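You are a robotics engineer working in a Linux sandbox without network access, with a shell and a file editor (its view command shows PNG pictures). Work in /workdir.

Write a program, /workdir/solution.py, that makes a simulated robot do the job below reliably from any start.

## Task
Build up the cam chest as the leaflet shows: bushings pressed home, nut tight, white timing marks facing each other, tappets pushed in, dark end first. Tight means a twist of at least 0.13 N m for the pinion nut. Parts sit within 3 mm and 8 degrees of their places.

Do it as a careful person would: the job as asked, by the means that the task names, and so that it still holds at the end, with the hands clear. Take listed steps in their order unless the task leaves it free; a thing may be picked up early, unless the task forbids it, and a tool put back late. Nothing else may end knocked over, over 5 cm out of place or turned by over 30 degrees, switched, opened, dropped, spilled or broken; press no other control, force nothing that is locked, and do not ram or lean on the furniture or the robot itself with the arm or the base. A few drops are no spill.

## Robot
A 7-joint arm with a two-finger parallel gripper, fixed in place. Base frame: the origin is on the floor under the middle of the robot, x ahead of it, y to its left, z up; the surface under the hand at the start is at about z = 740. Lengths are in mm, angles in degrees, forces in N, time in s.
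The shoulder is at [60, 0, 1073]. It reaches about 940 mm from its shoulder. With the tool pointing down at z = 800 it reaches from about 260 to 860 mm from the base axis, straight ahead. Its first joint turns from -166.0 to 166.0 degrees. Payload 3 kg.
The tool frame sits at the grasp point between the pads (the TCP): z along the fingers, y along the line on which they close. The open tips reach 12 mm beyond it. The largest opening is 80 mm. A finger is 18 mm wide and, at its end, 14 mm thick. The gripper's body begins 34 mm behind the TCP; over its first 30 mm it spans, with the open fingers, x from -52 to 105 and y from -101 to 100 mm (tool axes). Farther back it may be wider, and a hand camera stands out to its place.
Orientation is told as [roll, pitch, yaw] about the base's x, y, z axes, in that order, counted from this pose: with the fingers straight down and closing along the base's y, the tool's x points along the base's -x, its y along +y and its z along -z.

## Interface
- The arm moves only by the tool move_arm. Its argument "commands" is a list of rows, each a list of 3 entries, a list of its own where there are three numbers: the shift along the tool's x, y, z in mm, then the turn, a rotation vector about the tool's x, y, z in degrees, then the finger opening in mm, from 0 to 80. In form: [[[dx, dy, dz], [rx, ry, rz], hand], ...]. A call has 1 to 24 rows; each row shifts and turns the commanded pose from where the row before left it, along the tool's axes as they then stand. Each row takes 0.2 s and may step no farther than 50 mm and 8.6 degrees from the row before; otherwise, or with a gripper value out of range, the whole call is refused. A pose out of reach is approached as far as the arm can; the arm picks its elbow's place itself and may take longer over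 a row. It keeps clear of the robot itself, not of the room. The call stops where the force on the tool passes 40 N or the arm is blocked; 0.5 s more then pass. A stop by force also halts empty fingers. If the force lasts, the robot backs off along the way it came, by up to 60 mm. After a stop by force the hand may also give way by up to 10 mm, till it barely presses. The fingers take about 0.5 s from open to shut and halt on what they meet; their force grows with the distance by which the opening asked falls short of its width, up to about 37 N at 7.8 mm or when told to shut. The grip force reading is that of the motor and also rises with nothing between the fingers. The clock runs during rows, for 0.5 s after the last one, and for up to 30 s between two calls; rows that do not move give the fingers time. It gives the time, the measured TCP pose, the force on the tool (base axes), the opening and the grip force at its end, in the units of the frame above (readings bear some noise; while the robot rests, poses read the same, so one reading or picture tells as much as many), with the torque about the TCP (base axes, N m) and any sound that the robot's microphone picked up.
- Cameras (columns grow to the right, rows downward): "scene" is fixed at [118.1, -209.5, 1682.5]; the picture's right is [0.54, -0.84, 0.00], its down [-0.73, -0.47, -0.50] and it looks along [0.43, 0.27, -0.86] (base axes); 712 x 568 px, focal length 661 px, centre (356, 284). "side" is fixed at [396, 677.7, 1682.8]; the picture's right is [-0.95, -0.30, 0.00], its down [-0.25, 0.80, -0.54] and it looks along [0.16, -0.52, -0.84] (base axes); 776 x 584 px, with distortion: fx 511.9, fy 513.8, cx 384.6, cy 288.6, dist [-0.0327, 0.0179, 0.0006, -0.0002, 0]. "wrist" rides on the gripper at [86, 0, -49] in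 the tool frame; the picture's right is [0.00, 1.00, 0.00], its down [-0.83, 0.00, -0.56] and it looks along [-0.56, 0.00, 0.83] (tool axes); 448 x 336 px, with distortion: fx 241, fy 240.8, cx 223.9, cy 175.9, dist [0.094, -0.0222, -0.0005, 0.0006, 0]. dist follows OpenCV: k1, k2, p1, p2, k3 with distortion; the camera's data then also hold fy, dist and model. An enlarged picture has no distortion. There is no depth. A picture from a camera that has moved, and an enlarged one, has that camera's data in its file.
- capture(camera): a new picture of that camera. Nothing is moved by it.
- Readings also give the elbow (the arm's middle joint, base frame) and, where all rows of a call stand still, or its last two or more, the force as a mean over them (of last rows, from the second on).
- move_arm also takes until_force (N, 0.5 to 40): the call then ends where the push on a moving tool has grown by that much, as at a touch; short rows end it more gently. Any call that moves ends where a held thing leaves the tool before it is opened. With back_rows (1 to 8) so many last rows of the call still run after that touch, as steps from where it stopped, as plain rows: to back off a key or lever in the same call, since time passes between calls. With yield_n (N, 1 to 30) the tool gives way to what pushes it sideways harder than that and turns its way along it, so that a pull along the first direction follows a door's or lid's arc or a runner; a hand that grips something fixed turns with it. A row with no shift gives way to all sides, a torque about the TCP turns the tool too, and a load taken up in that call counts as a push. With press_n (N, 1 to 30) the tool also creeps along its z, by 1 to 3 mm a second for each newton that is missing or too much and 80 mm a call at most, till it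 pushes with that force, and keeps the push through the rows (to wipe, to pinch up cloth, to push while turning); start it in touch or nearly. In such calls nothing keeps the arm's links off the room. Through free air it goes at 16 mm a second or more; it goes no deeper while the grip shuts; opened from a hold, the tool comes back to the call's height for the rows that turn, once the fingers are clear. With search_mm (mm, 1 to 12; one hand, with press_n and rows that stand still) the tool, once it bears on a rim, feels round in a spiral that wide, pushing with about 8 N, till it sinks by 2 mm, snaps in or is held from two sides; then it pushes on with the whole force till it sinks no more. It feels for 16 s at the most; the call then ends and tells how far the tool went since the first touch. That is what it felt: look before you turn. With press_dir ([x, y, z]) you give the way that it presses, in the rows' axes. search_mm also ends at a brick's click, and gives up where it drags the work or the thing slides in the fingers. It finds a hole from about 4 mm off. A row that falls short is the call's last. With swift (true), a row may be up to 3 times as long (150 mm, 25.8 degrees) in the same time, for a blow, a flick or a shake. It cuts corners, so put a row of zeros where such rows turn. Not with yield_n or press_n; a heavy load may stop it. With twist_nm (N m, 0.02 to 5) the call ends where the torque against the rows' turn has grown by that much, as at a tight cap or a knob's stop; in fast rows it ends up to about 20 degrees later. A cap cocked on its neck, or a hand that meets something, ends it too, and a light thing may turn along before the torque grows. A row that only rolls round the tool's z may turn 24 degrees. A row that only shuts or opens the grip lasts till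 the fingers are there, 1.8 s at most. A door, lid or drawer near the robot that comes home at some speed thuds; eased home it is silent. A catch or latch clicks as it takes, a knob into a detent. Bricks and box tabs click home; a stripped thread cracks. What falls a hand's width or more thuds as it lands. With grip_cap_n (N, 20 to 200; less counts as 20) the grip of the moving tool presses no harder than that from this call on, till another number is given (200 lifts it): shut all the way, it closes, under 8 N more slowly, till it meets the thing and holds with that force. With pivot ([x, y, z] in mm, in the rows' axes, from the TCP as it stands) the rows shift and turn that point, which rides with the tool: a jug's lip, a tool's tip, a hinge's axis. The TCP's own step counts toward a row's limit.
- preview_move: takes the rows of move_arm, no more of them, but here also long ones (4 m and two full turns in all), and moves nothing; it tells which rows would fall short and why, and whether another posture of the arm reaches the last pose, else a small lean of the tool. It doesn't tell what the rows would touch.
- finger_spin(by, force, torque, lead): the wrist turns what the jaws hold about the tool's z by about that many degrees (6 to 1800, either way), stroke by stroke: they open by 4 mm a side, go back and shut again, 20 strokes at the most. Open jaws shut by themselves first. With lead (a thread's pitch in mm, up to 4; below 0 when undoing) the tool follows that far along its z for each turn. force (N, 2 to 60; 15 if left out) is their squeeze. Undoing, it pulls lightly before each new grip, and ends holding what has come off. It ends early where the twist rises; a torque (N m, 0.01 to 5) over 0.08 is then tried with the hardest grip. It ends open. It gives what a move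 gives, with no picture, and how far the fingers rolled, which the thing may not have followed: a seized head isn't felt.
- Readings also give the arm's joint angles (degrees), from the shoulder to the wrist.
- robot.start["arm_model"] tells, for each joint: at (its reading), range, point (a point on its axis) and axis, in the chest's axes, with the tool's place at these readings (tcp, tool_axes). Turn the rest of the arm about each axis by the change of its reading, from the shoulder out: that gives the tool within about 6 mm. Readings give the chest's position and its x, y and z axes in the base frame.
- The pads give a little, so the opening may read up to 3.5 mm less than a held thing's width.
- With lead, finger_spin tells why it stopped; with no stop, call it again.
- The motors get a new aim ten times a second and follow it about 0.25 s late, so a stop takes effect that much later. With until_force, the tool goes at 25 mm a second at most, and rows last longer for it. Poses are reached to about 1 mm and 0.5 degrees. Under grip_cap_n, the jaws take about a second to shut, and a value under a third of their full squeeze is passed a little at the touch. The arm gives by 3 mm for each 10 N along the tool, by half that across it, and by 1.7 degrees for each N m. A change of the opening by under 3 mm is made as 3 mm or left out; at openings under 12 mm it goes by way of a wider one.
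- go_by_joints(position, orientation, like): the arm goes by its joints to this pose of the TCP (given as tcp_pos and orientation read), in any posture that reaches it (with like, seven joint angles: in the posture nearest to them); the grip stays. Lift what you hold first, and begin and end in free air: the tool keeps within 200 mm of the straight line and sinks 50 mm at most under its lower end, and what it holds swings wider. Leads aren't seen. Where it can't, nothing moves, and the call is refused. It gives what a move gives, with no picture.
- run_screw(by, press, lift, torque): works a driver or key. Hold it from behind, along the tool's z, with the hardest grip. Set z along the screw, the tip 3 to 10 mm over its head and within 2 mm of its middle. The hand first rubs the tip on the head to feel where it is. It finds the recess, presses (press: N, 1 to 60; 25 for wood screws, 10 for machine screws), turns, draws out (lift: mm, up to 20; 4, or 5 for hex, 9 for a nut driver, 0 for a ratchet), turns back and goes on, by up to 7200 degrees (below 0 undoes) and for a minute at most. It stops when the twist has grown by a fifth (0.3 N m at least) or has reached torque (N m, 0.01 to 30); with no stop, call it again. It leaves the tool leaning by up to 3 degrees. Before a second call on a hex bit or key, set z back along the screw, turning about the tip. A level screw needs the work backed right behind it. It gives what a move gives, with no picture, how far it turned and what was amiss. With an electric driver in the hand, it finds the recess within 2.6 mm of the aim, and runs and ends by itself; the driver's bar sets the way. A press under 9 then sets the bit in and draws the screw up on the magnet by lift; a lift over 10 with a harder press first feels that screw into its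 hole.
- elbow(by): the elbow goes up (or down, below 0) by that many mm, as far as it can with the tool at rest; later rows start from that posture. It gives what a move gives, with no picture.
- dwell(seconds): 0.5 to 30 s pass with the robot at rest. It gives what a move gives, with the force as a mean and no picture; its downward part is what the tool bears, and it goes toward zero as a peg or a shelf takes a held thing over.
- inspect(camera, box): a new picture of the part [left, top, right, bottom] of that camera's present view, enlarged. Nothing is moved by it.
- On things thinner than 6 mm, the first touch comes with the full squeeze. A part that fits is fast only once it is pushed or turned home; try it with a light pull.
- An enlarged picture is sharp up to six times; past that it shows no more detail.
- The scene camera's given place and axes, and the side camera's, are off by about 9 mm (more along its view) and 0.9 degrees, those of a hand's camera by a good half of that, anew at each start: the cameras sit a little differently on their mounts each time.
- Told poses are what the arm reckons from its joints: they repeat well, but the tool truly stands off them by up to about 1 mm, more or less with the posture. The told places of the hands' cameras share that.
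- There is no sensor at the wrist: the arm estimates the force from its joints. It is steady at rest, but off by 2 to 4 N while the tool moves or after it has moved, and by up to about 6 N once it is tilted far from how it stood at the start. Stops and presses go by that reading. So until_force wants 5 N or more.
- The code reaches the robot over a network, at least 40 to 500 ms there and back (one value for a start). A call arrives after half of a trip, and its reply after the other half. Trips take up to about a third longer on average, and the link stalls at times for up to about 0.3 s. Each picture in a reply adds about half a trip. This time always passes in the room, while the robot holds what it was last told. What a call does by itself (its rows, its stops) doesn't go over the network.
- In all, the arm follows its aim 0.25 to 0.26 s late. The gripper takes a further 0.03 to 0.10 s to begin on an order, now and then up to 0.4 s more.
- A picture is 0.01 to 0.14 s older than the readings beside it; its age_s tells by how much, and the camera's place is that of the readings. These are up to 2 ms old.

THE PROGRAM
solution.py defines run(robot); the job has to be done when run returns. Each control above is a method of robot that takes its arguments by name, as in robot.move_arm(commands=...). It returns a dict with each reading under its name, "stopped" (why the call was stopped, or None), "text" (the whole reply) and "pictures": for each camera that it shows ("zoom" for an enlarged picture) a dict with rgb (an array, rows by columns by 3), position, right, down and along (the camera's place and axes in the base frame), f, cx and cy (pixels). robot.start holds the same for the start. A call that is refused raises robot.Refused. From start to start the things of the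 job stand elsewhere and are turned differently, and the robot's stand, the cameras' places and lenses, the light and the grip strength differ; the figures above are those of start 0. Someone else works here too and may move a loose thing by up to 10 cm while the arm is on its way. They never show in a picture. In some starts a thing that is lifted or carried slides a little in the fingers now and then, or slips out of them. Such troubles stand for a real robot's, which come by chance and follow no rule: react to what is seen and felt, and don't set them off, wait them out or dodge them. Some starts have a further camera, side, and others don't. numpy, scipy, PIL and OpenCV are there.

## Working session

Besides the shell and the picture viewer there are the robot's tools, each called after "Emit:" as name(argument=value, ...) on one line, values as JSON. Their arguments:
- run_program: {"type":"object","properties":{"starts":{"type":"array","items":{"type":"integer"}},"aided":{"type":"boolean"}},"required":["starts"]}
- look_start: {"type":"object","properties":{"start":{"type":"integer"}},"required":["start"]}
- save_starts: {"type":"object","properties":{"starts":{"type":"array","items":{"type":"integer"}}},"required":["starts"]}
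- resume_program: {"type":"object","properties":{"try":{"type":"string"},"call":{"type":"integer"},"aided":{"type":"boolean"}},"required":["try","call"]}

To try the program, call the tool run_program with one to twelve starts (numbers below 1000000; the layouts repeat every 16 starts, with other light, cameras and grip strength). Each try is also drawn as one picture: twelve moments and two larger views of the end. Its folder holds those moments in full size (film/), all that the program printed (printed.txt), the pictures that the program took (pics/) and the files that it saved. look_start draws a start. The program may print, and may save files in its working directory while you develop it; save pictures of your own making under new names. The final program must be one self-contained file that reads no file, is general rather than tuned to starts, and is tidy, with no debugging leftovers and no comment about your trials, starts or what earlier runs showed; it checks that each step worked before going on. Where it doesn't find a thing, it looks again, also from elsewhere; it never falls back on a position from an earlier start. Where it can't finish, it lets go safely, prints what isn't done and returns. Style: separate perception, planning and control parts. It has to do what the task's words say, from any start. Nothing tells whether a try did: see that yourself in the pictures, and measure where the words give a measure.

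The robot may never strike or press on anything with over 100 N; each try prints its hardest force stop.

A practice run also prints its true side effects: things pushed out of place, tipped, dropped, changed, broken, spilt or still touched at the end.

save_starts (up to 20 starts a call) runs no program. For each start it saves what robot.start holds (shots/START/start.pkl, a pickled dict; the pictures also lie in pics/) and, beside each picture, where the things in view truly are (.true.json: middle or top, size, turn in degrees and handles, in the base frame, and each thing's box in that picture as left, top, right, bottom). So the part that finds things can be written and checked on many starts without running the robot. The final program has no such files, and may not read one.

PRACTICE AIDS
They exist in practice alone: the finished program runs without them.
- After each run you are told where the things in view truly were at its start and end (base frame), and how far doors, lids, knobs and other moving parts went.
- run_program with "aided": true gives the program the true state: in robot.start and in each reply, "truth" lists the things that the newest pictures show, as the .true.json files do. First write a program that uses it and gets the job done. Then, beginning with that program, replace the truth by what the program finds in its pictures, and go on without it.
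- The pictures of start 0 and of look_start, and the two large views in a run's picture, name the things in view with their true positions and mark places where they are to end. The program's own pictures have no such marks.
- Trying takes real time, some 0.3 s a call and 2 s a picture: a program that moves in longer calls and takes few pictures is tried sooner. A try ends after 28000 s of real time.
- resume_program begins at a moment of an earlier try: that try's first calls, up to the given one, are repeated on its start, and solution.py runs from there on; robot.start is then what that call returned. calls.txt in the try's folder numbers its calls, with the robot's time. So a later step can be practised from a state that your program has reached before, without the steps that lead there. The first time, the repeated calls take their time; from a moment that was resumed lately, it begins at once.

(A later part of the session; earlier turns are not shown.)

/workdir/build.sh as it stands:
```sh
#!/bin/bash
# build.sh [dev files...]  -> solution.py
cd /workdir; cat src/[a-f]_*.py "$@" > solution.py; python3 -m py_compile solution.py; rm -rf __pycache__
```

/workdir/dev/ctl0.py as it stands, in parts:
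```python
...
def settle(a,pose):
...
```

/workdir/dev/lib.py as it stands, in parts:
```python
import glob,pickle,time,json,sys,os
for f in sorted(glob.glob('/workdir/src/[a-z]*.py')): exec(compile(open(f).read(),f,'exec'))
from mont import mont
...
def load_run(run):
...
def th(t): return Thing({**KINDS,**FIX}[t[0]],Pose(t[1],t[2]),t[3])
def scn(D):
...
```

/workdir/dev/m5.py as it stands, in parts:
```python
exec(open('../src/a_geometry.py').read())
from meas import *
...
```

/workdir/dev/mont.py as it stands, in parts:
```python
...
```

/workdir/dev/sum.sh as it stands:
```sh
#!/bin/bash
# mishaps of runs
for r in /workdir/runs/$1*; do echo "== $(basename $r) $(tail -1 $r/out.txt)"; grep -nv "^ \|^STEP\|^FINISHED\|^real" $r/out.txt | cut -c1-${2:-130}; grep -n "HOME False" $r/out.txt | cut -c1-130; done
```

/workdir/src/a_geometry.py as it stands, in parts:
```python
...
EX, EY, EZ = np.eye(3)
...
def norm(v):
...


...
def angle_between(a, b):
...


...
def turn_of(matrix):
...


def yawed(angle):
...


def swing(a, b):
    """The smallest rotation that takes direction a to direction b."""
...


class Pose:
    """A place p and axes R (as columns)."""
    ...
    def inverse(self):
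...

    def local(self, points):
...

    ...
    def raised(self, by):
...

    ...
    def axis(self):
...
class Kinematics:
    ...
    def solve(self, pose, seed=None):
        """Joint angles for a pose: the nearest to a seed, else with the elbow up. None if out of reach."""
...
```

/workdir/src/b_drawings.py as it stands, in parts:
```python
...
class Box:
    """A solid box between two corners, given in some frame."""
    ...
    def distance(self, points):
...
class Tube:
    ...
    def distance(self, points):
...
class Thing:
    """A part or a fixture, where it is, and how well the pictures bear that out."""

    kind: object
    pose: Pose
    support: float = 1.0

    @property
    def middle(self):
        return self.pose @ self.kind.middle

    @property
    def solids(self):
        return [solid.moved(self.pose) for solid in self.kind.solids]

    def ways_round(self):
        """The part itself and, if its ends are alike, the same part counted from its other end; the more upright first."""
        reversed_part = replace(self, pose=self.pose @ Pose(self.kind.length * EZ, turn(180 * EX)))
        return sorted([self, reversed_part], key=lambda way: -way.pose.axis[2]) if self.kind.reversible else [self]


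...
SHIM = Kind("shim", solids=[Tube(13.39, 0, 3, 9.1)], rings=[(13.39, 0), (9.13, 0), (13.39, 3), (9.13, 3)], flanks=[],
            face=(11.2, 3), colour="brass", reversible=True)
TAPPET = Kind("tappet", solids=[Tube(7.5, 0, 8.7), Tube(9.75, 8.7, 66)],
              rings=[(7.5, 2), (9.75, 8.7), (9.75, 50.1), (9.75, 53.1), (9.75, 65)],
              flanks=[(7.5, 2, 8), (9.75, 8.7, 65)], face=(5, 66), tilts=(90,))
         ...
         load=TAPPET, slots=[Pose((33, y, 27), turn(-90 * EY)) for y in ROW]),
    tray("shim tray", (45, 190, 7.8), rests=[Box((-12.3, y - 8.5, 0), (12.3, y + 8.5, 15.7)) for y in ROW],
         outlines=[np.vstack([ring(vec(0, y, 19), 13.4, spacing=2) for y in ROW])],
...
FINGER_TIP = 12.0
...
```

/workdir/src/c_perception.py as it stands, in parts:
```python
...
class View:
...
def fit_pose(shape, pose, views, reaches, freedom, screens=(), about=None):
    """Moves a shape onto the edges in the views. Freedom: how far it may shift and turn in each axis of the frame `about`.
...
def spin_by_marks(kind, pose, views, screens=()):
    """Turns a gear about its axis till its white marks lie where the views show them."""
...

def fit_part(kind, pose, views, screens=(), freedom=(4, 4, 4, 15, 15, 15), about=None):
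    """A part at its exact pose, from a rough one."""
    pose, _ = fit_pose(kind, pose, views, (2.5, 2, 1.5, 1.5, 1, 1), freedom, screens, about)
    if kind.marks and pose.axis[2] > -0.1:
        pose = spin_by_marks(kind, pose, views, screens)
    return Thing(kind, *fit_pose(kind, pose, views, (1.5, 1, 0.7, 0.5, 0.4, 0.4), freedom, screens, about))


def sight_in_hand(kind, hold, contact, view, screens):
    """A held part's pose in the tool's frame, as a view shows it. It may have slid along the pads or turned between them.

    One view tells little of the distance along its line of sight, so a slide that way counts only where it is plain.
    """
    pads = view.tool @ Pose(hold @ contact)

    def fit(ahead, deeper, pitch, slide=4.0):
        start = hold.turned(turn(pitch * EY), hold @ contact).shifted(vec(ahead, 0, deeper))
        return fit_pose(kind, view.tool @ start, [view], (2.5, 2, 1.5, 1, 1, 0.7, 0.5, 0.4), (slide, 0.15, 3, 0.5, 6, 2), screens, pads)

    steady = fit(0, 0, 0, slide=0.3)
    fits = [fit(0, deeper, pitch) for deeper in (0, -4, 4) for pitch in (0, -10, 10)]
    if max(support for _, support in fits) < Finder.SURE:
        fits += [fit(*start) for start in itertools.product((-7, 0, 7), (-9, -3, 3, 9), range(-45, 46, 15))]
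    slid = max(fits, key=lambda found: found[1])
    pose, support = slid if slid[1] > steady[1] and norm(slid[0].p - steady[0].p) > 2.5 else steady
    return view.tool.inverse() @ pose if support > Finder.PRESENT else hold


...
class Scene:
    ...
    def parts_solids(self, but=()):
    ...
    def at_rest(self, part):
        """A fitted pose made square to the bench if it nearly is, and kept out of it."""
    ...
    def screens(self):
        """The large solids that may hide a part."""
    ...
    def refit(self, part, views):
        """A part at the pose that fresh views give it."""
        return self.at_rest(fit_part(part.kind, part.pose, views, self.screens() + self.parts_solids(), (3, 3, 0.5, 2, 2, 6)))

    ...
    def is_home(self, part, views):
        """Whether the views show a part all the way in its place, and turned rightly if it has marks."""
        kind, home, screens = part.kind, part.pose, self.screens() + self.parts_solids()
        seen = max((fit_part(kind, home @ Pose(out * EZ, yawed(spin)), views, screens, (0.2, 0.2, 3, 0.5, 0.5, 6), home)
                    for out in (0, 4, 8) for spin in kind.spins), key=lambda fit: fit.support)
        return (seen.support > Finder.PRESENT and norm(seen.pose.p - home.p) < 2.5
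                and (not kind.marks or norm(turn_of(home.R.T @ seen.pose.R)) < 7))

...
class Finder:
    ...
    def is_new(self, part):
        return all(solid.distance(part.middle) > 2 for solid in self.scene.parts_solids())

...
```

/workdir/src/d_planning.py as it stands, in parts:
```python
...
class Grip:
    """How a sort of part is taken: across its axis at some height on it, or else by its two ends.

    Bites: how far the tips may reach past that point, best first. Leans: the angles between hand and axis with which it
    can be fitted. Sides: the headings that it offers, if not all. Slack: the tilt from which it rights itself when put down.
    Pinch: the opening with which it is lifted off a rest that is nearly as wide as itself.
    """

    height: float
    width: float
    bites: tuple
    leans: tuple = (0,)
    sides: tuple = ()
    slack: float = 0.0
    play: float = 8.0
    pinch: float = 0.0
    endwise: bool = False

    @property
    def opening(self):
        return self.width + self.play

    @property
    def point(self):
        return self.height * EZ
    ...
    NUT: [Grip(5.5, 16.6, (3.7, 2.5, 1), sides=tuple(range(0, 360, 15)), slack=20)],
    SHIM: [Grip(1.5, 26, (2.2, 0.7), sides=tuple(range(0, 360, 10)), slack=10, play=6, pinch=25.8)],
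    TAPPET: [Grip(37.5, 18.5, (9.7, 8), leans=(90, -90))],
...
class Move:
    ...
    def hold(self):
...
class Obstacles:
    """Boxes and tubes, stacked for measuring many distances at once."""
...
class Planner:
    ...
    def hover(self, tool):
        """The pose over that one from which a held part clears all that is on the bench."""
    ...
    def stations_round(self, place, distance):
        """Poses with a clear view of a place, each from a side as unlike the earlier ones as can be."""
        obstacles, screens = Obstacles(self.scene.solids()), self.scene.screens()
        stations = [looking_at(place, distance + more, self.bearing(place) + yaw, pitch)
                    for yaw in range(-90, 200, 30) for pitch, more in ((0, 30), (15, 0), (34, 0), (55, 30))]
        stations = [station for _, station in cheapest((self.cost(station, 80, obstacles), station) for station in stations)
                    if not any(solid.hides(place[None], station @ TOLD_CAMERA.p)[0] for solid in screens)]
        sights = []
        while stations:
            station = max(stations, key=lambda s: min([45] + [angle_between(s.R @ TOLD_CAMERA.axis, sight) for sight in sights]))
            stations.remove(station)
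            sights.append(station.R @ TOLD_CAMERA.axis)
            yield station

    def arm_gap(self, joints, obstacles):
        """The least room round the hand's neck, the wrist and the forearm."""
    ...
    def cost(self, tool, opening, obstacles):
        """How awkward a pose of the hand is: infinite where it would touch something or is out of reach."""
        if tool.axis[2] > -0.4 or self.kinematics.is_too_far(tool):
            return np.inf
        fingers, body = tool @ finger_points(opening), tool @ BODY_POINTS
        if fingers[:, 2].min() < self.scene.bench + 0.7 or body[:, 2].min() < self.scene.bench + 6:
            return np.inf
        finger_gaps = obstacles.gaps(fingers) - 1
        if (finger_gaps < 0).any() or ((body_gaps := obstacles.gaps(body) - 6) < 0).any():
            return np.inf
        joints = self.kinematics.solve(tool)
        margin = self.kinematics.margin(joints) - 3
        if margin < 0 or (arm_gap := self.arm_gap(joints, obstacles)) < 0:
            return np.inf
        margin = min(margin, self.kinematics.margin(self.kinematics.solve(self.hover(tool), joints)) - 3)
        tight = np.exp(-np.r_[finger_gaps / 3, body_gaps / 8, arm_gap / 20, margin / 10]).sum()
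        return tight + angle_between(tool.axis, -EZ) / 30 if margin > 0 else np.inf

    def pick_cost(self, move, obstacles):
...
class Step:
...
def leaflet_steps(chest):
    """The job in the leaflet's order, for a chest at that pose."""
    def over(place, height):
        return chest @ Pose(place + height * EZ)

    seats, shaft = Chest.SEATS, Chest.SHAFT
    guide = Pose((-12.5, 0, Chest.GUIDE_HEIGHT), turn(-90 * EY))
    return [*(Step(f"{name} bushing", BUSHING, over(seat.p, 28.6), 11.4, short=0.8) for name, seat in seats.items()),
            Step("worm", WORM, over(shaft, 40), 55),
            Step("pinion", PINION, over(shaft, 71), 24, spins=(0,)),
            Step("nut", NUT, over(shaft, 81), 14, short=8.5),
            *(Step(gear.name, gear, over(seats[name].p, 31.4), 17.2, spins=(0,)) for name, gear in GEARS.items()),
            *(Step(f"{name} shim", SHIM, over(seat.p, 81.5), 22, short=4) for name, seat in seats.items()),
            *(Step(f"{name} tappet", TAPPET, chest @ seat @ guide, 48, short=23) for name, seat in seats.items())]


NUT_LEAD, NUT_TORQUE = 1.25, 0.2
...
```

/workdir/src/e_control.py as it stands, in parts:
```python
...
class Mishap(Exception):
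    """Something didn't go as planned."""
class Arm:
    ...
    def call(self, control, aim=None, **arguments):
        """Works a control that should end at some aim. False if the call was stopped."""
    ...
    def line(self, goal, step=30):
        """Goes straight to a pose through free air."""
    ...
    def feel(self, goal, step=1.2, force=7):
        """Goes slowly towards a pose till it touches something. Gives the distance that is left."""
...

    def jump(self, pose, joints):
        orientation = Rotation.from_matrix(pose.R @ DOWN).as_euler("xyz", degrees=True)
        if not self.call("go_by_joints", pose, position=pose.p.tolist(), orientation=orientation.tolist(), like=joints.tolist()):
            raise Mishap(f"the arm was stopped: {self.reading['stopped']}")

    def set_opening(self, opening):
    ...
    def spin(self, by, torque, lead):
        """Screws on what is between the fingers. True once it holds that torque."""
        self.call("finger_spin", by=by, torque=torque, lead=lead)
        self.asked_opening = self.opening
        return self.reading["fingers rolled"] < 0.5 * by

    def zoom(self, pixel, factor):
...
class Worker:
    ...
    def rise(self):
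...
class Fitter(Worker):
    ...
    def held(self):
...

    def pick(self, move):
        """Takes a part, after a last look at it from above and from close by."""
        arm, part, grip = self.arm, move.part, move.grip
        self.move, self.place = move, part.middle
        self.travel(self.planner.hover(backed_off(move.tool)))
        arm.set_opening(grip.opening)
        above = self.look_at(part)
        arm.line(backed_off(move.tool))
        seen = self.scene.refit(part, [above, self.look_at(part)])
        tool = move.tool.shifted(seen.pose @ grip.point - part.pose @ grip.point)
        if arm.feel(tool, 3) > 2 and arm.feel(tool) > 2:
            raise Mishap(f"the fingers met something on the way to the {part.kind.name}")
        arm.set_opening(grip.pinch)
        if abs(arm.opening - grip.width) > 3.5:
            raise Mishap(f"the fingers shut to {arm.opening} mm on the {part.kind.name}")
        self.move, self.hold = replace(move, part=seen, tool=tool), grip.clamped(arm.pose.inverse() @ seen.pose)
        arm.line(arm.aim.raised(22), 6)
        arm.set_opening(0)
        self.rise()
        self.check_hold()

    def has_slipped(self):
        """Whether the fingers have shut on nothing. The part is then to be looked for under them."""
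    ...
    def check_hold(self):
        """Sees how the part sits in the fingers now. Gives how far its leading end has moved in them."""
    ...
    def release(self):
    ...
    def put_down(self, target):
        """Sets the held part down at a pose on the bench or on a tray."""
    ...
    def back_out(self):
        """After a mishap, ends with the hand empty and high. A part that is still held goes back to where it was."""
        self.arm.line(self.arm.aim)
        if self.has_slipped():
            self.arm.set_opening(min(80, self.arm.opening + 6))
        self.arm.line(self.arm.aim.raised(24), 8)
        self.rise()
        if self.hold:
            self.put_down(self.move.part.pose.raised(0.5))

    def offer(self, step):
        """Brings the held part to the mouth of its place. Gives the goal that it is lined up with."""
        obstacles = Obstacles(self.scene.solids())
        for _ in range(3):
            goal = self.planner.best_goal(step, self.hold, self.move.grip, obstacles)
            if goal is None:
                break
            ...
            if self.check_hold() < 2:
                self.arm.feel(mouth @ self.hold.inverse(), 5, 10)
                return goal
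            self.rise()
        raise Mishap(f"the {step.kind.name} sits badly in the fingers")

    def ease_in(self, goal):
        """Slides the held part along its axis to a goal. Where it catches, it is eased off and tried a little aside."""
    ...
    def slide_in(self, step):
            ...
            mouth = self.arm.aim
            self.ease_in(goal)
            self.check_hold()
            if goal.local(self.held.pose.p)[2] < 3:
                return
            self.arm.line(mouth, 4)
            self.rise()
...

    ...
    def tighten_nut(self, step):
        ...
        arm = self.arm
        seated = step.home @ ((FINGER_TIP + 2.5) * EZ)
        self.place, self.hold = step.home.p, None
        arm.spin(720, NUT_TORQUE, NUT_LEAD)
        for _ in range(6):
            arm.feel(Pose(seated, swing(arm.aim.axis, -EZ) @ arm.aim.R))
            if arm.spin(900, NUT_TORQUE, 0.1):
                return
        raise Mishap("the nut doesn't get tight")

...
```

```bash
cd /workdir && python3 - <<'EOF'
import re
def sub(f,a,b):
    s=open(f).read(); assert s.count(a)==1,(f,a,s.count(a)); open(f,'w').write(s.replace(a,b))
B,C,D,E,F=('src/'+n for n in('b_drawings.py','c_perception.py','d_planning.py','e_control.py','f_job.py'))
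sub(B,'Box((-12.3, y - 8.5, 0), (12.3, y + 8.5, 15.7))','Box((-13, y - 9, 0), (13, y + 9, 15.7))')
# planning
sub(D,'''    Pinch: the opening with which it is lifted off a rest that is nearly as wide as itself.
''','')
sub(D,'''    pinch: float = 0.0
''','')
sub(D,'''Grip(1.5, 26, (2.2, 0.7), sides=tuple(range(0, 360, 10)), slack=10, play=6, pinch=25.8)''','''Grip(1.5, 25.3, (4, 0.5, -0.3), sides=tuple(range(0, 360, 10)), slack=25, play=6.7)''')
sub(D,'''        joints = self.kinematics.solve(tool)
        margin = self.kinematics.margin(joints) - 3
        if margin < 0 or (arm_gap := self.arm_gap(joints, obstacles)) < 0:
            return np.inf
        margin = min(margin, self.kinematics.margin(self.kinematics.solve(self.hover(tool), joints)) - 3)
        tight = np.exp(-np.r_[finger_gaps / 3, body_gaps / 8, arm_gap / 20, margin / 10]).sum()
        return tight + angle_between(tool.axis, -EZ) / 30 if margin > 0 else np.inf
''','''        above = self.kinematics.solve(self.hover(tool))
        joints = self.kinematics.solve(tool, above)
        margin = min(self.kinematics.margin(above), self.kinematics.margin(joints)) - 3
        if margin < 0 or (arm_gap := self.arm_gap(joints, obstacles)) < 0:
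            return np.inf
        tight = np.exp(-np.r_[finger_gaps / 3, body_gaps / 8, arm_gap / 20, margin / 10]).sum()
        return tight + angle_between(tool.axis, -EZ) / 30
''')
sub(D,'''        obstacles, screens = Obstacles(self.scene.solids()), self.scene.screens()
        stations = [looking''','''        obstacles, screens = Obstacles(self.scene.solids()), [solid for solid in self.scene.screens() if solid.distance(place) > 5]
        stations = [looking''')
sub(D,'''    @property
    def final(self):''','''    @property
    def bite(self):
        return FINGER_TIP - (self.hold @ self.grip.point)[2]

    @property
    def final(self):''')
sub(D,'over(seats[name].p, 31.4), 17.2','over(seats[name].p, 31), 17.6')
sub(D,'over(seat.p, 81.5), 22, short=4','over(seat.p, 81), 22.5, short=5')
# perception
sub(C,'''def fit_part(kind, pose, views, screens=(), freedom=(4, 4, 4, 15, 15, 15), about=None):
    """A part at its exact pose, from a rough one."""
    pose, _ = fit_pose(kind, pose, views, (2.5, 2, 1.5, 1.5, 1, 1), freedom, screens, about)
    if kind.marks and pose.axis[2] > -0.1:
        pose = spin_by_marks(kind, pose, views, screens)
    return Thing(kind, *fit_pose(kind, pose, views, (1.5, 1, 0.7, 0.5, 0.4, 0.4), freedom, screens, about))
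''','''def fit_part(kind, pose, views, screens=(), freedom=(4, 4, 4, 15, 15, 15), about=None, spin_known=False):
    """A part at its exact pose, from a rough one."""
    pose, _ = fit_pose(kind, pose, views, (2.5, 2, 1.5, 1.5, 1, 1), freedom, screens, about)
    starts = [pose]
    if kind.marks and pose.axis[2] > -0.1:
        starts = [pose] * spin_known + [spin_by_marks(kind, pose, views, screens)]
    fits = [fit_pose(kind, start, views, (1.5, 1, 0.7, 0.5, 0.4, 0.4), freedom, screens, about) for start in starts]
    return Thing(kind, *max(fits, key=lambda fit: fit[1]))
''')
sub(C,'''        return self.at_rest(fit_part(part.kind, part.pose, views, self.screens() + self.parts_solids(), (3, 3, 0.5, 2, 2, 6)))''',
'''        screens = self.screens() + self.parts_solids()
        return self.at_rest(fit_part(part.kind, part.pose, views, screens, (3, 3, 0.5, 2, 2, 6), spin_known=True))''')
sub(C,'(0.2, 0.2, 3, 0.5, 0.5, 6), home)','(0.2, 0.2, 3, 0.5, 0.5, 6), home, True)')
sub(C,'norm(seen.pose.p - home.p) < 2.5','-4 < home.local(seen.pose.p)[2] < 2.5')
sub(C,'''        return all(solid.distance(part.middle) > 2 for solid in self.scene.parts_solids())''',
'''        """Whether a part takes up room that nothing else does."""
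        return (all(solid.distance(part.middle) > 2 for solid in self.scene.parts_solids())
                and all(fixture.solids[0].distance(part.middle) > 0 for fixture in self.scene.fixtures))''')
sub(C,'''    pose, support = slid if slid[1] > steady[1] and norm(slid[0].p - steady[0].p) > 2.5 else steady
''','''    is_plain = slid[1] > steady[1] + (0 if norm(slid[0].p - steady[0].p) > 2.5 else 0.15)
    pose, support = slid if is_plain else steady
''')
# control
sub(E,'''        self.call("finger_spin", by=by, torque=torque, lead=lead)
        self.asked_opening = self.opening
        return self.reading["fingers rolled"] < 0.5 * by
''','''        self.call("finger_spin", by=by, force=25, torque=torque, lead=lead)
        self.asked_opening = self.opening
        return "rose to the torque" in self.reading["text"]
''')
sub(E,'''        if arm.feel(tool, 3) > 2 and arm.feel(tool) > 2:
            raise Mishap(f"the fingers met something on the way to the {part.kind.name}")
        arm.set_opening(grip.pinch)
''','''        is_fine = part.kind is SHIM and move.bite < 1 and angle_between(tool.axis, -seen.pose.axis) < 3
        if is_fine:
            tool = self.gauge(tool, grip.opening)
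        if arm.feel(tool, 3) > 2 and arm.feel(tool) > 2:
            raise Mishap(f"the fingers met something on the way to the {part.kind.name}")
        if is_fine:
            arm.settle(tool)
        arm.set_opening(0)
''')
sub(E,'''        arm.line(arm.aim.raised(22), 6)
        arm.set_opening(0)
''','''        arm.line(arm.aim.raised(22), 6)
''')
sub(E,'''    def pick(self, move):''','''    def gauge(self, tool, opening):
        """Feels for a shim's top with the fingertips. Gives the pose in which they clasp it, but not what it lies on."""
        arm = self.arm
        arm.set_opening(18)
        arm.line(tool.raised(7), 6)
        if not 2 < arm.feel(tool.raised(-3), 0.7, 6) < 8:
            raise Mishap("the shim can't be felt")
        top = arm.pose.p[2] - tool.p[2]
        arm.line(tool.raised(top + 4), 3)
        arm.set_opening(opening)
        return tool.raised(top - 2)

    def pick(self, move):''')
sub(E,'''    def jump(self, pose, joints):''','''    def settle(self, goal):
        """Repeats an aim till the arm, which sticks a little, is at just that height."""
        for _ in range(5):
            if abs(self.pose.p[2] - goal.p[2]) > 0.45:
                self.line(goal)

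    def jump(self, pose, joints):''')
sub(E,'''                self.arm.feel(mouth @ self.hold.inverse(), 5, 10)
                return goal
''','''                if self.arm.feel(mouth @ self.hold.inverse(), 5, 10) > 5 and self.arm.feel(mouth @ self.hold.inverse()) > 5:
                    raise Mishap(f"something is in the {step.kind.name}'s way")
                return goal
''')
sub(E,'''        seated = step.home @ ((FINGER_TIP + 2.5) * EZ)''','''        seated = step.home @ ((FINGER_TIP + 6) * EZ)''')
sub(E,'''        for _ in range(6):
            arm.feel(Pose(seated, swing(arm.aim.axis, -EZ) @ arm.aim.R))
            if arm.spin(900, NUT_TORQUE, 0.1):
                return
''','''        stops = 0
        for _ in range(8):
            arm.feel(Pose(seated, swing(arm.aim.axis, -EZ) @ arm.aim.R))
            stops = stops + 1 if arm.spin(900, NUT_TORQUE, 0.1) else 0
            if stops == 2:
                return
''')
EOF
cat >> dev/dbg.py <<'EOF'
EOF
cat > dev/go_on.py <<'EOF'

_do0=do_step
def do_step(step,scout,fitter):
    try: _do0(step,scout,fitter)
    except Mishap as m:
        if step.kind not in (SHIM,TAPPET): raise
        print('GAVE UP',step.name,m)
EOF
cat > dev/ed.py <<'EOF'
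def sub(f,a,b):
    s=open(f).read(); assert s.count(a)==1,(f,a,s.count(a)); open(f,'w').write(s.replace(a,b))
A,B,C,D,E,F=('/workdir/src/'+n for n in('a_geometry.py','b_drawings.py','c_perception.py','d_planning.py','e_control.py','f_job.py'))
EOF
cd dev; (OMP_NUM_THREADS=1 timeout 550 python3 -u t17.py 0 1 2 3 4 5 6 7 > /tmp/a.txt 2>&1 &  OMP_NUM_THREADS=1 timeout 550 python3 -u t17.py 8 9 10 11 12 13 14 15 > /tmp/b.txt 2>&1; wait); cat /tmp/a.txt /tmp/b.txt | cut -c1-220
```

```text
   0 blue bushing gree[100. 302.] t0[t0 y-170 lean0 bite9.5 -> t0 y0 [-190.  390.] t0] bush[235. 395.] t0[t40 y-155 lean40 bite4.0 -> t39 y-59 [-190. -110.] t0] bush[-190. -110.] t0[t0 y-10 lean0 bite4.0 -> t0 y23 ] 15.1
L 0 moves 22 cpu 25
L 1 moves 20 cpu 11
L 2 moves 21 cpu 15
L 3 moves 19 cpu 12
L 4 moves 20 cpu 12
   5 red tappet tapp[ -45. -206.] t90[t10 y0 lean90 bite8.0 -> t0 y-22 ] 0.1s
L 5 moves 21 cpu 17
   6 red tappet tapp[ -45. -206.] t89[t9 y0 lean90 bite8.0 -> t0 y-22 ] 0.1s
L 6 moves 20 cpu 11
   7 blue tappet tapp[-120. -111.] t90[t10 y-32 lean90 bite8.0 -> t0 y22 ] 0.1s
L 7 moves 21 cpu 16
   8 green bushing bush[187. 398.] t0[t4 y-156 lean5 bite9.0 -> t4 y29 [-190.  430.] t0] bush[-190.  430.] t0[t0 y-15 lean0 bite4.0 -> t0 y8 ] 8.1s
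   8 red tappet tapp[ -45. -206.] t89[t10 y0 lean90 bite8.0 -> t0 y-22 ] 0.1s
L 8 moves 22 cpu 21
   9 red tappet tapp[ -38. -227.] t89[t9 y-1 lean90 bite8.0 -> t0 y-22 ] 0.1s
   9 green tappet tapp[ -37. -181.] t90[t19 y-1 lean90 bite8.0 -> t0 y22 ] 0.1s
L 9 moves 20 cpu 12
L 10 moves 19 cpu 9
   11 worm ENDworm[ 130. -151.] t89[t0 y155 lean138 bite2.0 -> t0 y0 [-190.  395.] t90] worm[-190.  410.] t90[t44 y90 lean-45 bite6.0 -> t34 y-119 [-189.  413.] t10] worm[-189.  413.] t0[t0 y-17 lean0 bite6.0 -> t0 y142 
L 11 moves 23 cpu 17
   12 red tappet tapp[ -62. -176.] t90[t9 y0 lean90 bite8.0 -> t0 y-22 ] 0.1s
L 12 moves 20 cpu 13
   13 green tappet tapp[ -37. -210.] t89[t20 y0 lean90 bite8.0 -> t0 y22 ] 0.1s
L 13 moves 22 cpu 17
L 14 moves 21 cpu 12
   15 blue bushing bush[131. 422.] t180[t24 y-56 lean155 bite0.5 -> t50 y150 [-198.  295.] t104] bush[-190.  290.] t78[t27 y-29 lean-50 bite9.0 -> t32 y120 [-188.  287.] t17] bush[-188.  287.] t0[t0 y-2 lean0 bite4.0 -> 
L 15 moves 22 cpu 19
```

```bash
cd /workdir && grep -n "def gauge\|def settle\|spin_known\|stops == 2" src/*.py && ls dev/ed.py dev/go_on.py
```

```text
src/c_perception.py:338:def fit_part(kind, pose, views, screens=(), freedom=(4, 4, 4, 15, 15, 15), about=None, spin_known=False):
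src/c_perception.py:343:        starts = [pose] * spin_known + [spin_by_marks(kind, pose, views, screens)]
src/c_perception.py:472:        return self.at_rest(fit_part(part.kind, part.pose, views, screens, (3, 3, 0.5, 2, 2, 6), spin_known=True))
src/d_planning.py:334:def settled(kind, pose, tilt):
src/e_control.py:66:    def settle(self, goal):
src/e_control.py:223:    def gauge(self, tool, opening):
src/e_control.py:361:            if stops == 2:
dev/ed.py
dev/go_on.py
```

```bash
cd /workdir/dev && python3 - <<'EOF'
from ed import *
sub(E,'''        """After a mishap, ends with the hand empty and high. A part that is still held goes back to where it was."""
        self.arm.line(self.arm.aim)
        if self.has_slipped():
            self.arm.set_opening(min(80, self.arm.opening + 6))
        self.arm.line(self.arm.aim.raised(24), 8)
        self.rise()
        if self.hold:
            self.put_down(self.move.part.pose.raised(0.5))
''','''        """After a mishap, ends with the hand empty and high. A part that is still held goes back to where it was,
        and failing that it is let go of on whatever is under it."""
        arm = self.arm
        for attempt in range(4):
            try:
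                arm.line(arm.aim)
                if self.has_slipped():
                    arm.set_opening(max(arm.asked_opening, min(80, arm.opening + 6)))
                elif attempt > 1:
                    arm.feel(arm.aim.raised(self.scene.bench - arm.aim.p[2]), 3)
                    self.release()
                arm.line(arm.aim.raised(24), 8)
                self.rise()
                if self.hold:
                    self.put_down(self.move.part.pose.raised(0.5))
                return
            except Mishap as mishap:
                print(f"While backing out, {mishap}")
        raise Mishap("the hand can't get clear")
''')
sub(E,'''            self.ease_in(goal)
            self.check_hold()
            if goal.local(self.held.pose.p)[2] < 3:
                return
''','''            self.ease_in(goal)
            self.check_hold()
            if goal.local(self.held.pose.p)[2] < 3:
                return
''')
EOF
cat > t24.py <<'EOF'
from lib import *
import lib
for run in sys.argv[1:]:
    Vs,E=load_run(run); o=[]
    for e in E:
        if e['ev']=='home' and e['views']:
            sc=scn(e['scene']); p=th(e['part']); st=min((s for s in leaflet_steps(sc.chest.pose) if s.kind is p.kind),key=lambda s:norm(s.home.p-p.pose.p))
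            V=[Vs[i] for i in e['views']]; scr=sc.screens()+sc.parts_solids()
            f=max((fit_part(p.kind, st.home @ Pose(out * EZ, yawed(spin)), V, scr, (0.2, 0.2, 3, 0.5, 0.5, 6), st.home, True) for out in (0, 4, 8) for spin in p.kind.spins), key=lambda fit: fit.support)
            o.append('%s %.1f %.0f %.2f'%(p.kind.name[:4],st.home.local(f.pose.p)[2],turn_of(st.home.R.T@f.pose.R)[2],f.support))
    print(run,*o,sep=' | ')
EOF
OMP_NUM_THREADS=1 timeout 500 python3 t24.py 011_start1 011_start3 011_start6 011_start12
```

```text
011_start1 | bush -0.6 0 0.76 | bush -0.7 -0 0.70 | bush -0.5 -0 0.66 | bush 0.0 -0 0.74 | worm 0.0 0 0.78 | pini 0.8 0 0.59 | nut 0.6 44 0.81 | yell -0.5 0 0.66 | red  -1.6 -0 0.75 | gree -0.9 0 0.69 | blue -0.3 -0 0.67 | shim -0.6 0 0.81 | shim -1.1 0 0.86
011_start3 | bush -0.7 -0 0.78 | bush -1.0 -0 0.78 | bush -0.8 -0 0.67 | bush -0.4 -0 0.81 | worm -0.1 0 0.79 | pini 0.2 -0 0.65
011_start6 | bush -1.3 0 0.85 | bush -1.1 0 0.87 | bush 0.9 -0 0.67 | bush -0.6 0 0.82 | worm -0.8 -0 0.89 | pini 0.3 0 0.63 | nut 0.1 -0 0.85 | yell -2.1 -0 0.74 | red  -1.4 -4 0.75 | gree -0.6 0 0.66 | blue -1.0 -0 0.79 | shim -0.8 0 0.86 | shim 1.0 -0 0.77 | shim -0.1 -0 0.87
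011_start12 | bush -0.7 0 0.81 | bush -0.8 0 0.85 | bush 0.1 0 0.64 | bush 0.3 -0 0.74 | worm 0.8 0 0.86 | pini 0.4 0 0.65 | nut 0.9 1 0.69 | yell -0.8 0 0.70 | red  -0.8 0 0.73 | gree -0.2 -2 0.59 | blue -0.9 0 0.71 | shim -0.9 0 0.84 | shim -0.1 -0 0.84 | shim 0.5 -0 0.84
```

```bash
cd /workdir && ./build.sh dev/go_on.py dev/dbg.py
```

```text
(no output)
```

Emit:
run_program(starts=[0,2,5,9,11,15], aided=true)

```text
start 0: the program ran to its end; ended at 498 s after 304 calls; force stops 0; side effects: none; picture: runs/013_start0/film.png
truly, at the start (base frame, mm): red cam gear middle [596.0, 278.0, 781.0], turned -45.0 degrees; yellow cam gear middle [473.0, 156.0, 776.0], turned -32.0 degrees; green cam gear middle [680.0, 372.0, 776.0], turned -14.0 degrees; blue cam gear middle [455.0, 285.0, 763.0], turned -122.0 degrees; oil pump worm middle [793.0, -171.0, 755.0], turned -21.0 degrees; pinion gear middle [440.0, -195.0, 745.0], turned -166.0 degrees; tappet middle [514.0, -142.0, 768.0], turned -81.0 degrees; brass shim middle [616.0, -136.0, 757.0], turned -90.0 degrees; tappet middle [521.0, -187.0, 768.0], turned -81.0 degrees; brass shim middle [616.0, -182.0, 757.0], turned -90.0 degrees; tappet middle [528.0, -233.0, 768.0], turned -81.0 degrees; brass shim middle [616.0, -228.0, 757.0], turned -90.0 degrees; tappet middle [535.0, -278.0, 768.0], turned -81.0 degrees; brass shim middle [616.0, -274.0, 757.0], turned -90.0 degrees; bronze bushing middle [586.0, 560.0, 750.0], turned -21.0 degrees; bronze bushing middle [394.0, 430.0, 750.0], turned 93.0 degrees
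truly, at the end (base frame, mm): red cam gear middle [596.0, 278.0, 781.0], turned -45.0 degrees; yellow cam gear middle [473.0, 156.0, 776.0], turned -32.0 degrees; green cam gear middle [390.0, 460.0, 776.0], turned 156.0 degrees; blue cam gear middle [455.0, 285.0, 763.0], turned -122.0 degrees; oil pump worm middle [793.0, -171.0, 755.0], turned -21.0 degrees; pinion gear middle [440.0, -195.0, 745.0], turned -166.0 degrees; tappet middle [514.0, -142.0, 768.0], turned -81.0 degrees; brass shim middle [616.0, -136.0, 757.0], turned -90.0 degrees; tappet middle [521.0, -187.0, 768.0], turned -81.0 degrees; brass shim middle [616.0, -182.0, 757.0], turned -90.0 degrees; tappet middle [528.0, -233.0, 768.0], turned -81.0 degrees; brass shim middle [616.0, -228.0, 757.0], turned -90.0 degrees; tappet middle [535.0, -278.0, 768.0], turned -81.0 degrees; brass shim middle [616.0, -274.0, 757.0], turned -90.0 degrees; bronze bushing middle [580.0, 98.0, 778.0], turned 59.0 degrees; bronze bushing middle [601.0, 149.0, 778.0], turned -117.0 degrees

start 2: the program ran to its end; ended at 1266 s after 742 calls; force stops 0; side effects: none; picture: runs/013_start2/film.png
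truly, at the start (base frame, mm): red cam gear middle [472.0, 93.0, 776.0], turned -72.0 degrees; yellow cam gear middle [330.0, 279.0, 776.0], turned 107.0 degrees; green cam gear middle [474.0, 248.0, 776.0], turned -1.0 degrees; blue cam gear middle [435.0, -9.0, 776.0], turned 88.0 degrees; oil pump worm middle [715.0, -22.0, 755.0], turned -13.0 degrees; pinion gear middle [843.0, -153.0, 745.0], turned 149.0 degrees; tappet middle [436.0, -100.0, 768.0], turned -100.0 degrees; brass shim middle [563.0, -123.0, 757.0], turned -99.0 degrees; tappet middle [429.0, -145.0, 768.0], turned -100.0 degrees; brass shim middle [556.0, -169.0, 757.0], turned -99.0 degrees; tappet middle [421.0, -191.0, 768.0], turned -100.0 degrees; brass shim middle [548.0, -214.0, 757.0], turned -99.0 degrees; tappet middle [413.0, -236.0, 768.0], turned -100.0 degrees; brass shim middle [541.0, -260.0, 757.0], turned -99.0 degrees; bronze bushing middle [730.0, 221.0, 750.0], turned 123.0 degrees; bronze bushing middle [612.0, 549.0, 750.0], turned -80.0 degrees
truly, at the end (base frame, mm): red cam gear middle [602.0, 149.0, 807.0], turned -87.0 degrees; yellow cam gear middle [580.0, 98.0, 807.0], turned -91.0 degrees; green cam gear middle [580.0, 42.0, 807.0], turned -91.0 degrees; blue cam gear middle [602.0, -9.0, 807.0], turned -88.0 degrees; oil pump worm middle [621.0, 90.0, 795.0], turned 144.0 degrees; pinion gear middle [621.0, 90.0, 816.0], turned -91.0 degrees; tappet middle [561.0, 166.0, 797.0], turned -113.0 degrees; brass shim middle [601.0, 149.0, 823.0], turned -124.0 degrees; tappet middle [540.0, 114.0, 797.0], turned -113.0 degrees; brass shim middle [580.0, 98.0, 823.0], turned -50.0 degrees; tappet middle [540.0, 25.0, 797.0], turned -68.0 degrees; brass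 shim middle [580.0, 42.0, 823.0], turned 6.0 degrees; tappet middle [561.0, -26.0, 797.0], turned -67.0 degrees; brass shim middle [601.0, -9.0, 823.0], turned 20.0 degrees; bronze bushing middle [580.0, 98.0, 778.0], turned -37.0 degrees; bronze bushing middle [580.0, 42.0, 778.0], turned -170.0 degrees

start 5: the program ran to its end; ended at 505 s after 311 calls; force stops 0; side effects: none; picture: runs/013_start5/film.png
truly, at the start (base frame, mm): red cam gear middle [745.0, 143.0, 776.0], turned -107.0 degrees; yellow cam gear middle [570.0, 341.0, 776.0], turned -158.0 degrees; green cam gear middle [473.0, -27.0, 776.0], turned 81.0 degrees; blue cam gear middle [481.0, -182.0, 776.0], turned 76.0 degrees; oil pump worm middle [459.0, -400.0, 755.0], turned 122.0 degrees; pinion gear middle [680.0, -439.0, 753.0], turned 141.0 degrees; tappet middle [535.0, -336.0, 768.0], turned -90.0 degrees; brass shim middle [616.0, -336.0, 757.0], turned -90.0 degrees; tappet middle [535.0, -382.0, 768.0], turned -90.0 degrees; brass shim middle [616.0, -382.0, 757.0], turned -90.0 degrees; tappet middle [535.0, -428.0, 768.0], turned -90.0 degrees; brass shim middle [616.0, -428.0, 757.0], turned -90.0 degrees; tappet middle [535.0, -474.0, 768.0], turned -90.0 degrees; brass shim middle [616.0, -474.0, 757.0], turned -90.0 degrees; bronze bushing middle [700.0, 54.0, 750.0], turned 33.0 degrees; bronze bushing middle [673.0, 227.0, 758.0], turned -22.0 degrees
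truly, at the end (base frame, mm): red cam gear middle [745.0, 143.0, 776.0], turned -107.0 degrees; yellow cam gear middle [570.0, 341.0, 776.0], turned -158.0 degrees; green cam gear middle [473.0, -27.0, 776.0], turned 81.0 degrees; blue cam gear middle [481.0, -182.0, 776.0], turned 76.0 degrees; oil pump worm middle [622.0, -109.0, 795.0], turned -98.0 degrees; pinion gear middle [622.0, -110.0, 816.0], turned -90.0 degrees; tappet middle [535.0, -336.0, 768.0], turned -90.0 degrees; brass shim middle [616.0, -336.0, 757.0], turned -90.0 degrees; tappet middle [535.0, -382.0, 768.0], turned -90.0 degrees; brass shim middle [616.0, -382.0, 757.0], turned -90.0 degrees; tappet middle [535.0, -428.0, 768.0], turned -90.0 degrees; brass shim middle [616.0, -428.0, 757.0], turned -90.0 degrees; tappet middle [535.0, -474.0, 768.0], turned -90.0 degrees; brass shim middle [616.0, -474.0, 757.0], turned -90.0 degrees; bronze bushing middle [580.0, -102.0, 778.0], turned -164.0 degrees; bronze bushing middle [580.0, -158.0, 778.0], turned -12.0 degrees

start 9: the program ran to its end; ended at 1055 s after 562 calls; force stops 0; side effects: none; picture: runs/013_start9/film.png
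truly, at the start (base frame, mm): red cam gear middle [655.0, 32.0, 772.0], turned 151.0 degrees; yellow cam gear middle [477.0, 64.0, 763.0], turned 97.0 degrees; green cam gear middle [734.0, 142.0, 776.0], turned 139.0 degrees; blue cam gear middle [404.0, 94.0, 776.0], turned 103.0 degrees; oil pump worm middle [429.0, -243.0, 755.0], turned -17.0 degrees; pinion gear middle [698.0, -312.0, 753.0], turned 148.0 degrees; tappet middle [543.0, -311.0, 768.0], turned -91.0 degrees; brass shim middle [616.0, -336.0, 757.0], turned -90.0 degrees; tappet middle [542.0, -357.0, 768.0], turned -91.0 degrees; brass shim middle [616.0, -382.0, 757.0], turned -90.0 degrees; tappet middle [540.0, -403.0, 768.0], turned -91.0 degrees; brass shim middle [616.0, -428.0, 757.0], turned -90.0 degrees; tappet middle [539.0, -449.0, 768.0], turned -91.0 degrees; brass shim middle [616.0, -474.0, 757.0], turned -90.0 degrees; bronze bushing middle [568.0, 293.0, 750.0], turned -9.0 degrees; bronze bushing middle [698.0, 244.0, 758.0], turned 75.0 degrees
truly, at the end (base frame, mm): red cam gear middle [602.0, -51.0, 807.0], turned -90.0 degrees; yellow cam gear middle [580.0, -102.0, 807.0], turned -89.0 degrees; green cam gear middle [580.0, -158.0, 807.0], turned -92.0 degrees; blue cam gear middle [602.0, -209.0, 807.0], turned -91.0 degrees; oil pump worm middle [622.0, -109.0, 795.0], turned 113.0 degrees; pinion gear middle [621.0, -109.0, 816.0], turned -90.0 degrees; tappet middle [540.0, -175.0, 797.0], turned -68.0 degrees; brass shim middle [602.0, -51.0, 823.0], turned -100.0 degrees; tappet middle [561.0, -34.0, 797.0], turned -113.0 degrees; brass shim middle [580.0, -102.0, 823.0], turned 130.0 degrees; tappet middle [540.0, -85.0, 797.0], turned -113.0 degrees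; brass shim middle [580.0, -157.0, 823.0], turned 0.0 degrees; tappet middle [561.0, -226.0, 797.0], turned -68.0 degrees; brass shim middle [601.0, -209.0, 823.0], turned 19.0 degrees; bronze bushing middle [601.0, -51.0, 778.0], turned 31.0 degrees; bronze bushing middle [580.0, -158.0, 778.0], turned -75.0 degrees

start 11: the program ran to its end; ended at 474 s after 300 calls; force stops 0; side effects: none; picture: runs/013_start11/film.png
truly, at the start (base frame, mm): red cam gear middle [544.0, 194.0, 774.0], turned 166.0 degrees; yellow cam gear middle [487.0, 322.0, 776.0], turned 81.0 degrees; green cam gear middle [359.0, 60.0, 776.0], turned -67.0 degrees; blue cam gear middle [460.0, -49.0, 776.0], turned -150.0 degrees; oil pump worm middle [710.0, -131.0, 753.0], turned -25.0 degrees; pinion gear middle [828.0, -355.0, 745.0], turned -84.0 degrees; tappet middle [416.0, -198.0, 768.0], turned -77.0 degrees; brass shim middle [607.0, -161.0, 757.0], turned -106.0 degrees; tappet middle [427.0, -243.0, 768.0], turned -77.0 degrees; brass shim middle [594.0, -205.0, 757.0], turned -106.0 degrees; tappet middle [437.0, -288.0, 768.0], turned -77.0 degrees; brass shim middle [582.0, -249.0, 757.0], turned -106.0 degrees; tappet middle [448.0, -333.0, 768.0], turned -77.0 degrees; brass shim middle [569.0, -294.0, 757.0], turned -106.0 degrees; bronze bushing middle [536.0, 495.0, 750.0], turned -65.0 degrees; bronze bushing middle [856.0, 213.0, 750.0], turned -150.0 degrees
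truly, at the end (base frame, mm): red cam gear middle [544.0, 194.0, 774.0], turned 166.0 degrees; yellow cam gear middle [487.0, 322.0, 776.0], turned 81.0 degrees; green cam gear middle [359.0, 60.0, 776.0], turned -67.0 degrees; blue cam gear middle [460.0, -49.0, 776.0], turned -150.0 degrees; oil pump worm middle [621.0, 41.0, 795.0], turned 59.0 degrees; pinion gear middle [885.0, -376.0, 745.0], turned -86.0 degrees; tappet middle [416.0, -198.0, 768.0], turned -77.0 degrees; brass shim middle [607.0, -161.0, 757.0], turned -106.0 degrees; tappet middle [427.0, -243.0, 768.0], turned -77.0 degrees; brass shim middle [594.0, -205.0, 757.0], turned -106.0 degrees; tappet middle [437.0, -288.0, 768.0], turned -77.0 degrees; brass shim middle [582.0, -249.0, 757.0], turned -106.0 degrees; tappet middle [448.0, -333.0, 768.0], turned -77.0 degrees; brass shim middle [569.0, -294.0, 757.0], turned -106.0 degrees; bronze bushing middle [601.0, 99.0, 778.0], turned -55.0 degrees; bronze bushing middle [601.0, -59.0, 778.0], turned -92.0 degrees

start 15: the program ran to its end; ended at 1223 s after 727 calls; force stops 0; side effects: none; picture: runs/013_start15/film.png
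truly, at the start (base frame, mm): red cam gear middle [745.0, 252.0, 776.0], turned -110.0 degrees; yellow cam gear middle [586.0, 440.0, 776.0], turned 56.0 degrees; green cam gear middle [684.0, 184.0, 763.0], turned 167.0 degrees; blue cam gear middle [458.0, 428.0, 776.0], turned -162.0 degrees; oil pump worm middle [714.0, -437.0, 753.0], turned 174.0 degrees; pinion gear middle [719.0, -346.0, 753.0], turned 34.0 degrees; tappet middle [497.0, -271.0, 768.0], turned -101.0 degrees; brass shim middle [602.0, -252.0, 757.0], turned -86.0 degrees; tappet middle [488.0, -316.0, 768.0], turned -101.0 degrees; brass shim middle [604.0, -298.0, 757.0], turned -86.0 degrees; tappet middle [479.0, -361.0, 768.0], turned -101.0 degrees; brass shim middle [607.0, -344.0, 757.0], turned -86.0 degrees; tappet middle [470.0, -407.0, 768.0], turned -101.0 degrees; brass shim middle [610.0, -390.0, 757.0], turned -86.0 degrees; bronze bushing middle [580.0, 349.0, 758.0], turned -6.0 degrees; bronze bushing middle [387.0, 134.0, 750.0], turned 111.0 degrees
truly, at the end (base frame, mm): red cam gear middle [602.0, 49.0, 807.0], turned -90.0 degrees; yellow cam gear middle [580.0, -2.0, 807.0], turned -90.0 degrees; green cam gear middle [580.0, -58.0, 807.0], turned -90.0 degrees; blue cam gear middle [602.0, -109.0, 807.0], turned -92.0 degrees; oil pump worm middle [621.0, -9.0, 795.0], turned -128.0 degrees; pinion gear middle [622.0, -10.0, 816.0], turned -90.0 degrees; tappet middle [561.0, 66.0, 797.0], turned -112.0 degrees; brass shim middle [601.0, 49.0, 823.0], turned -100.0 degrees; tappet middle [540.0, 15.0, 797.0], turned -112.0 degrees; brass shim middle [580.0, -3.0, 823.0], turned 40.0 degrees; tappet middle [540.0, -75.0, 797.0], turned -67.0 degrees; brass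 shim middle [580.0, -58.0, 823.0], turned 0.0 degrees; tappet middle [561.0, -126.0, 797.0], turned -67.0 degrees; brass shim middle [601.0, -109.0, 823.0], turned 19.0 degrees; bronze bushing middle [580.0, -58.0, 778.0], turned -127.0 degrees; bronze bushing middle [601.0, 49.0, 778.0], turned -109.0 degrees
```

```bash
cd /workdir
dev/sum.sh 013
```

```text
== 013_start0 real 790 cpu 115 clock 497
160:blue bushing: the arm was stopped: stopped in row 4: the held thing left the tool; the commanded pose is now the measured one
181:blue bushing: the arm was stopped: stopped in row 4: the held thing left the tool; the commanded pose is now the measured one
228:blue bushing: the arm was stopped: the held thing left the tool; the commanded pose is now the measured one
243:Stopped, as no bushing can be reached. Not done: blue bushing, worm, pinion, nut, yellow cam gear, red cam gear, green cam gea
== 013_start11 real 761 cpu 89 clock 474
232:pinion: the pinion isn't where it was
244:Stopped, as no pinion can be reached. Not done: pinion, nut, yellow cam gear, red cam gear, green cam gear, blue cam gear, red
== 013_start15 real 1647 cpu 122 clock 1223
88:green bushing: the bushing sits badly in the fingers
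136:blue bushing: the bushing isn't where it was
183:blue bushing: the arm was stopped: the held thing left the tool; the commanded pose is now the measured one
223:blue bushing: the bushing isn't where it was
253:blue bushing: the bushing sits badly in the fingers
712:The cam chest is built up.
610:  HOME False tappet [223] [0.01 0.01 1.06] [-0.  0.  0.] 0.27
== 013_start2 real 1752 cpu 96 clock 1265
146:blue bushing: the bushing sits badly in the fingers
182:blue bushing: the bushing sits badly in the fingers
349:yellow cam gear: the arm was stopped: the held thing left the tool; the commanded pose is now the measured one
723:The cam chest is built up.
613:  HOME False tappet [209] [0.01 0.03 0.74] [-0.1  0.   0. ] 0.32
650:  HOME False tappet [218] [-0.01 -0.01 -0.5 ] [-0. -0.  0.] 0.29
685:  HOME False tappet [227] [ 0.01 -0.04  0.78] [ 0.2  0.  -0. ] 0.31
== 013_start5 real 782 cpu 90 clock 503
189:pinion: the arm was stopped: stopped in row 4: the held thing left the tool; the commanded pose is now the measured one
215:pinion: the pinion sits badly in the fingers
219:While backing out, there is no clear way to the next pose
223:While backing out, there is no clear way to the next pose
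246:Stopped, as no pinion can be reached. Not done: pinion, nut, yellow cam gear, red cam gear, green cam gear, blue cam gear, red
== 013_start9 real 1491 cpu 110 clock 1055
546:The cam chest is built up.
```

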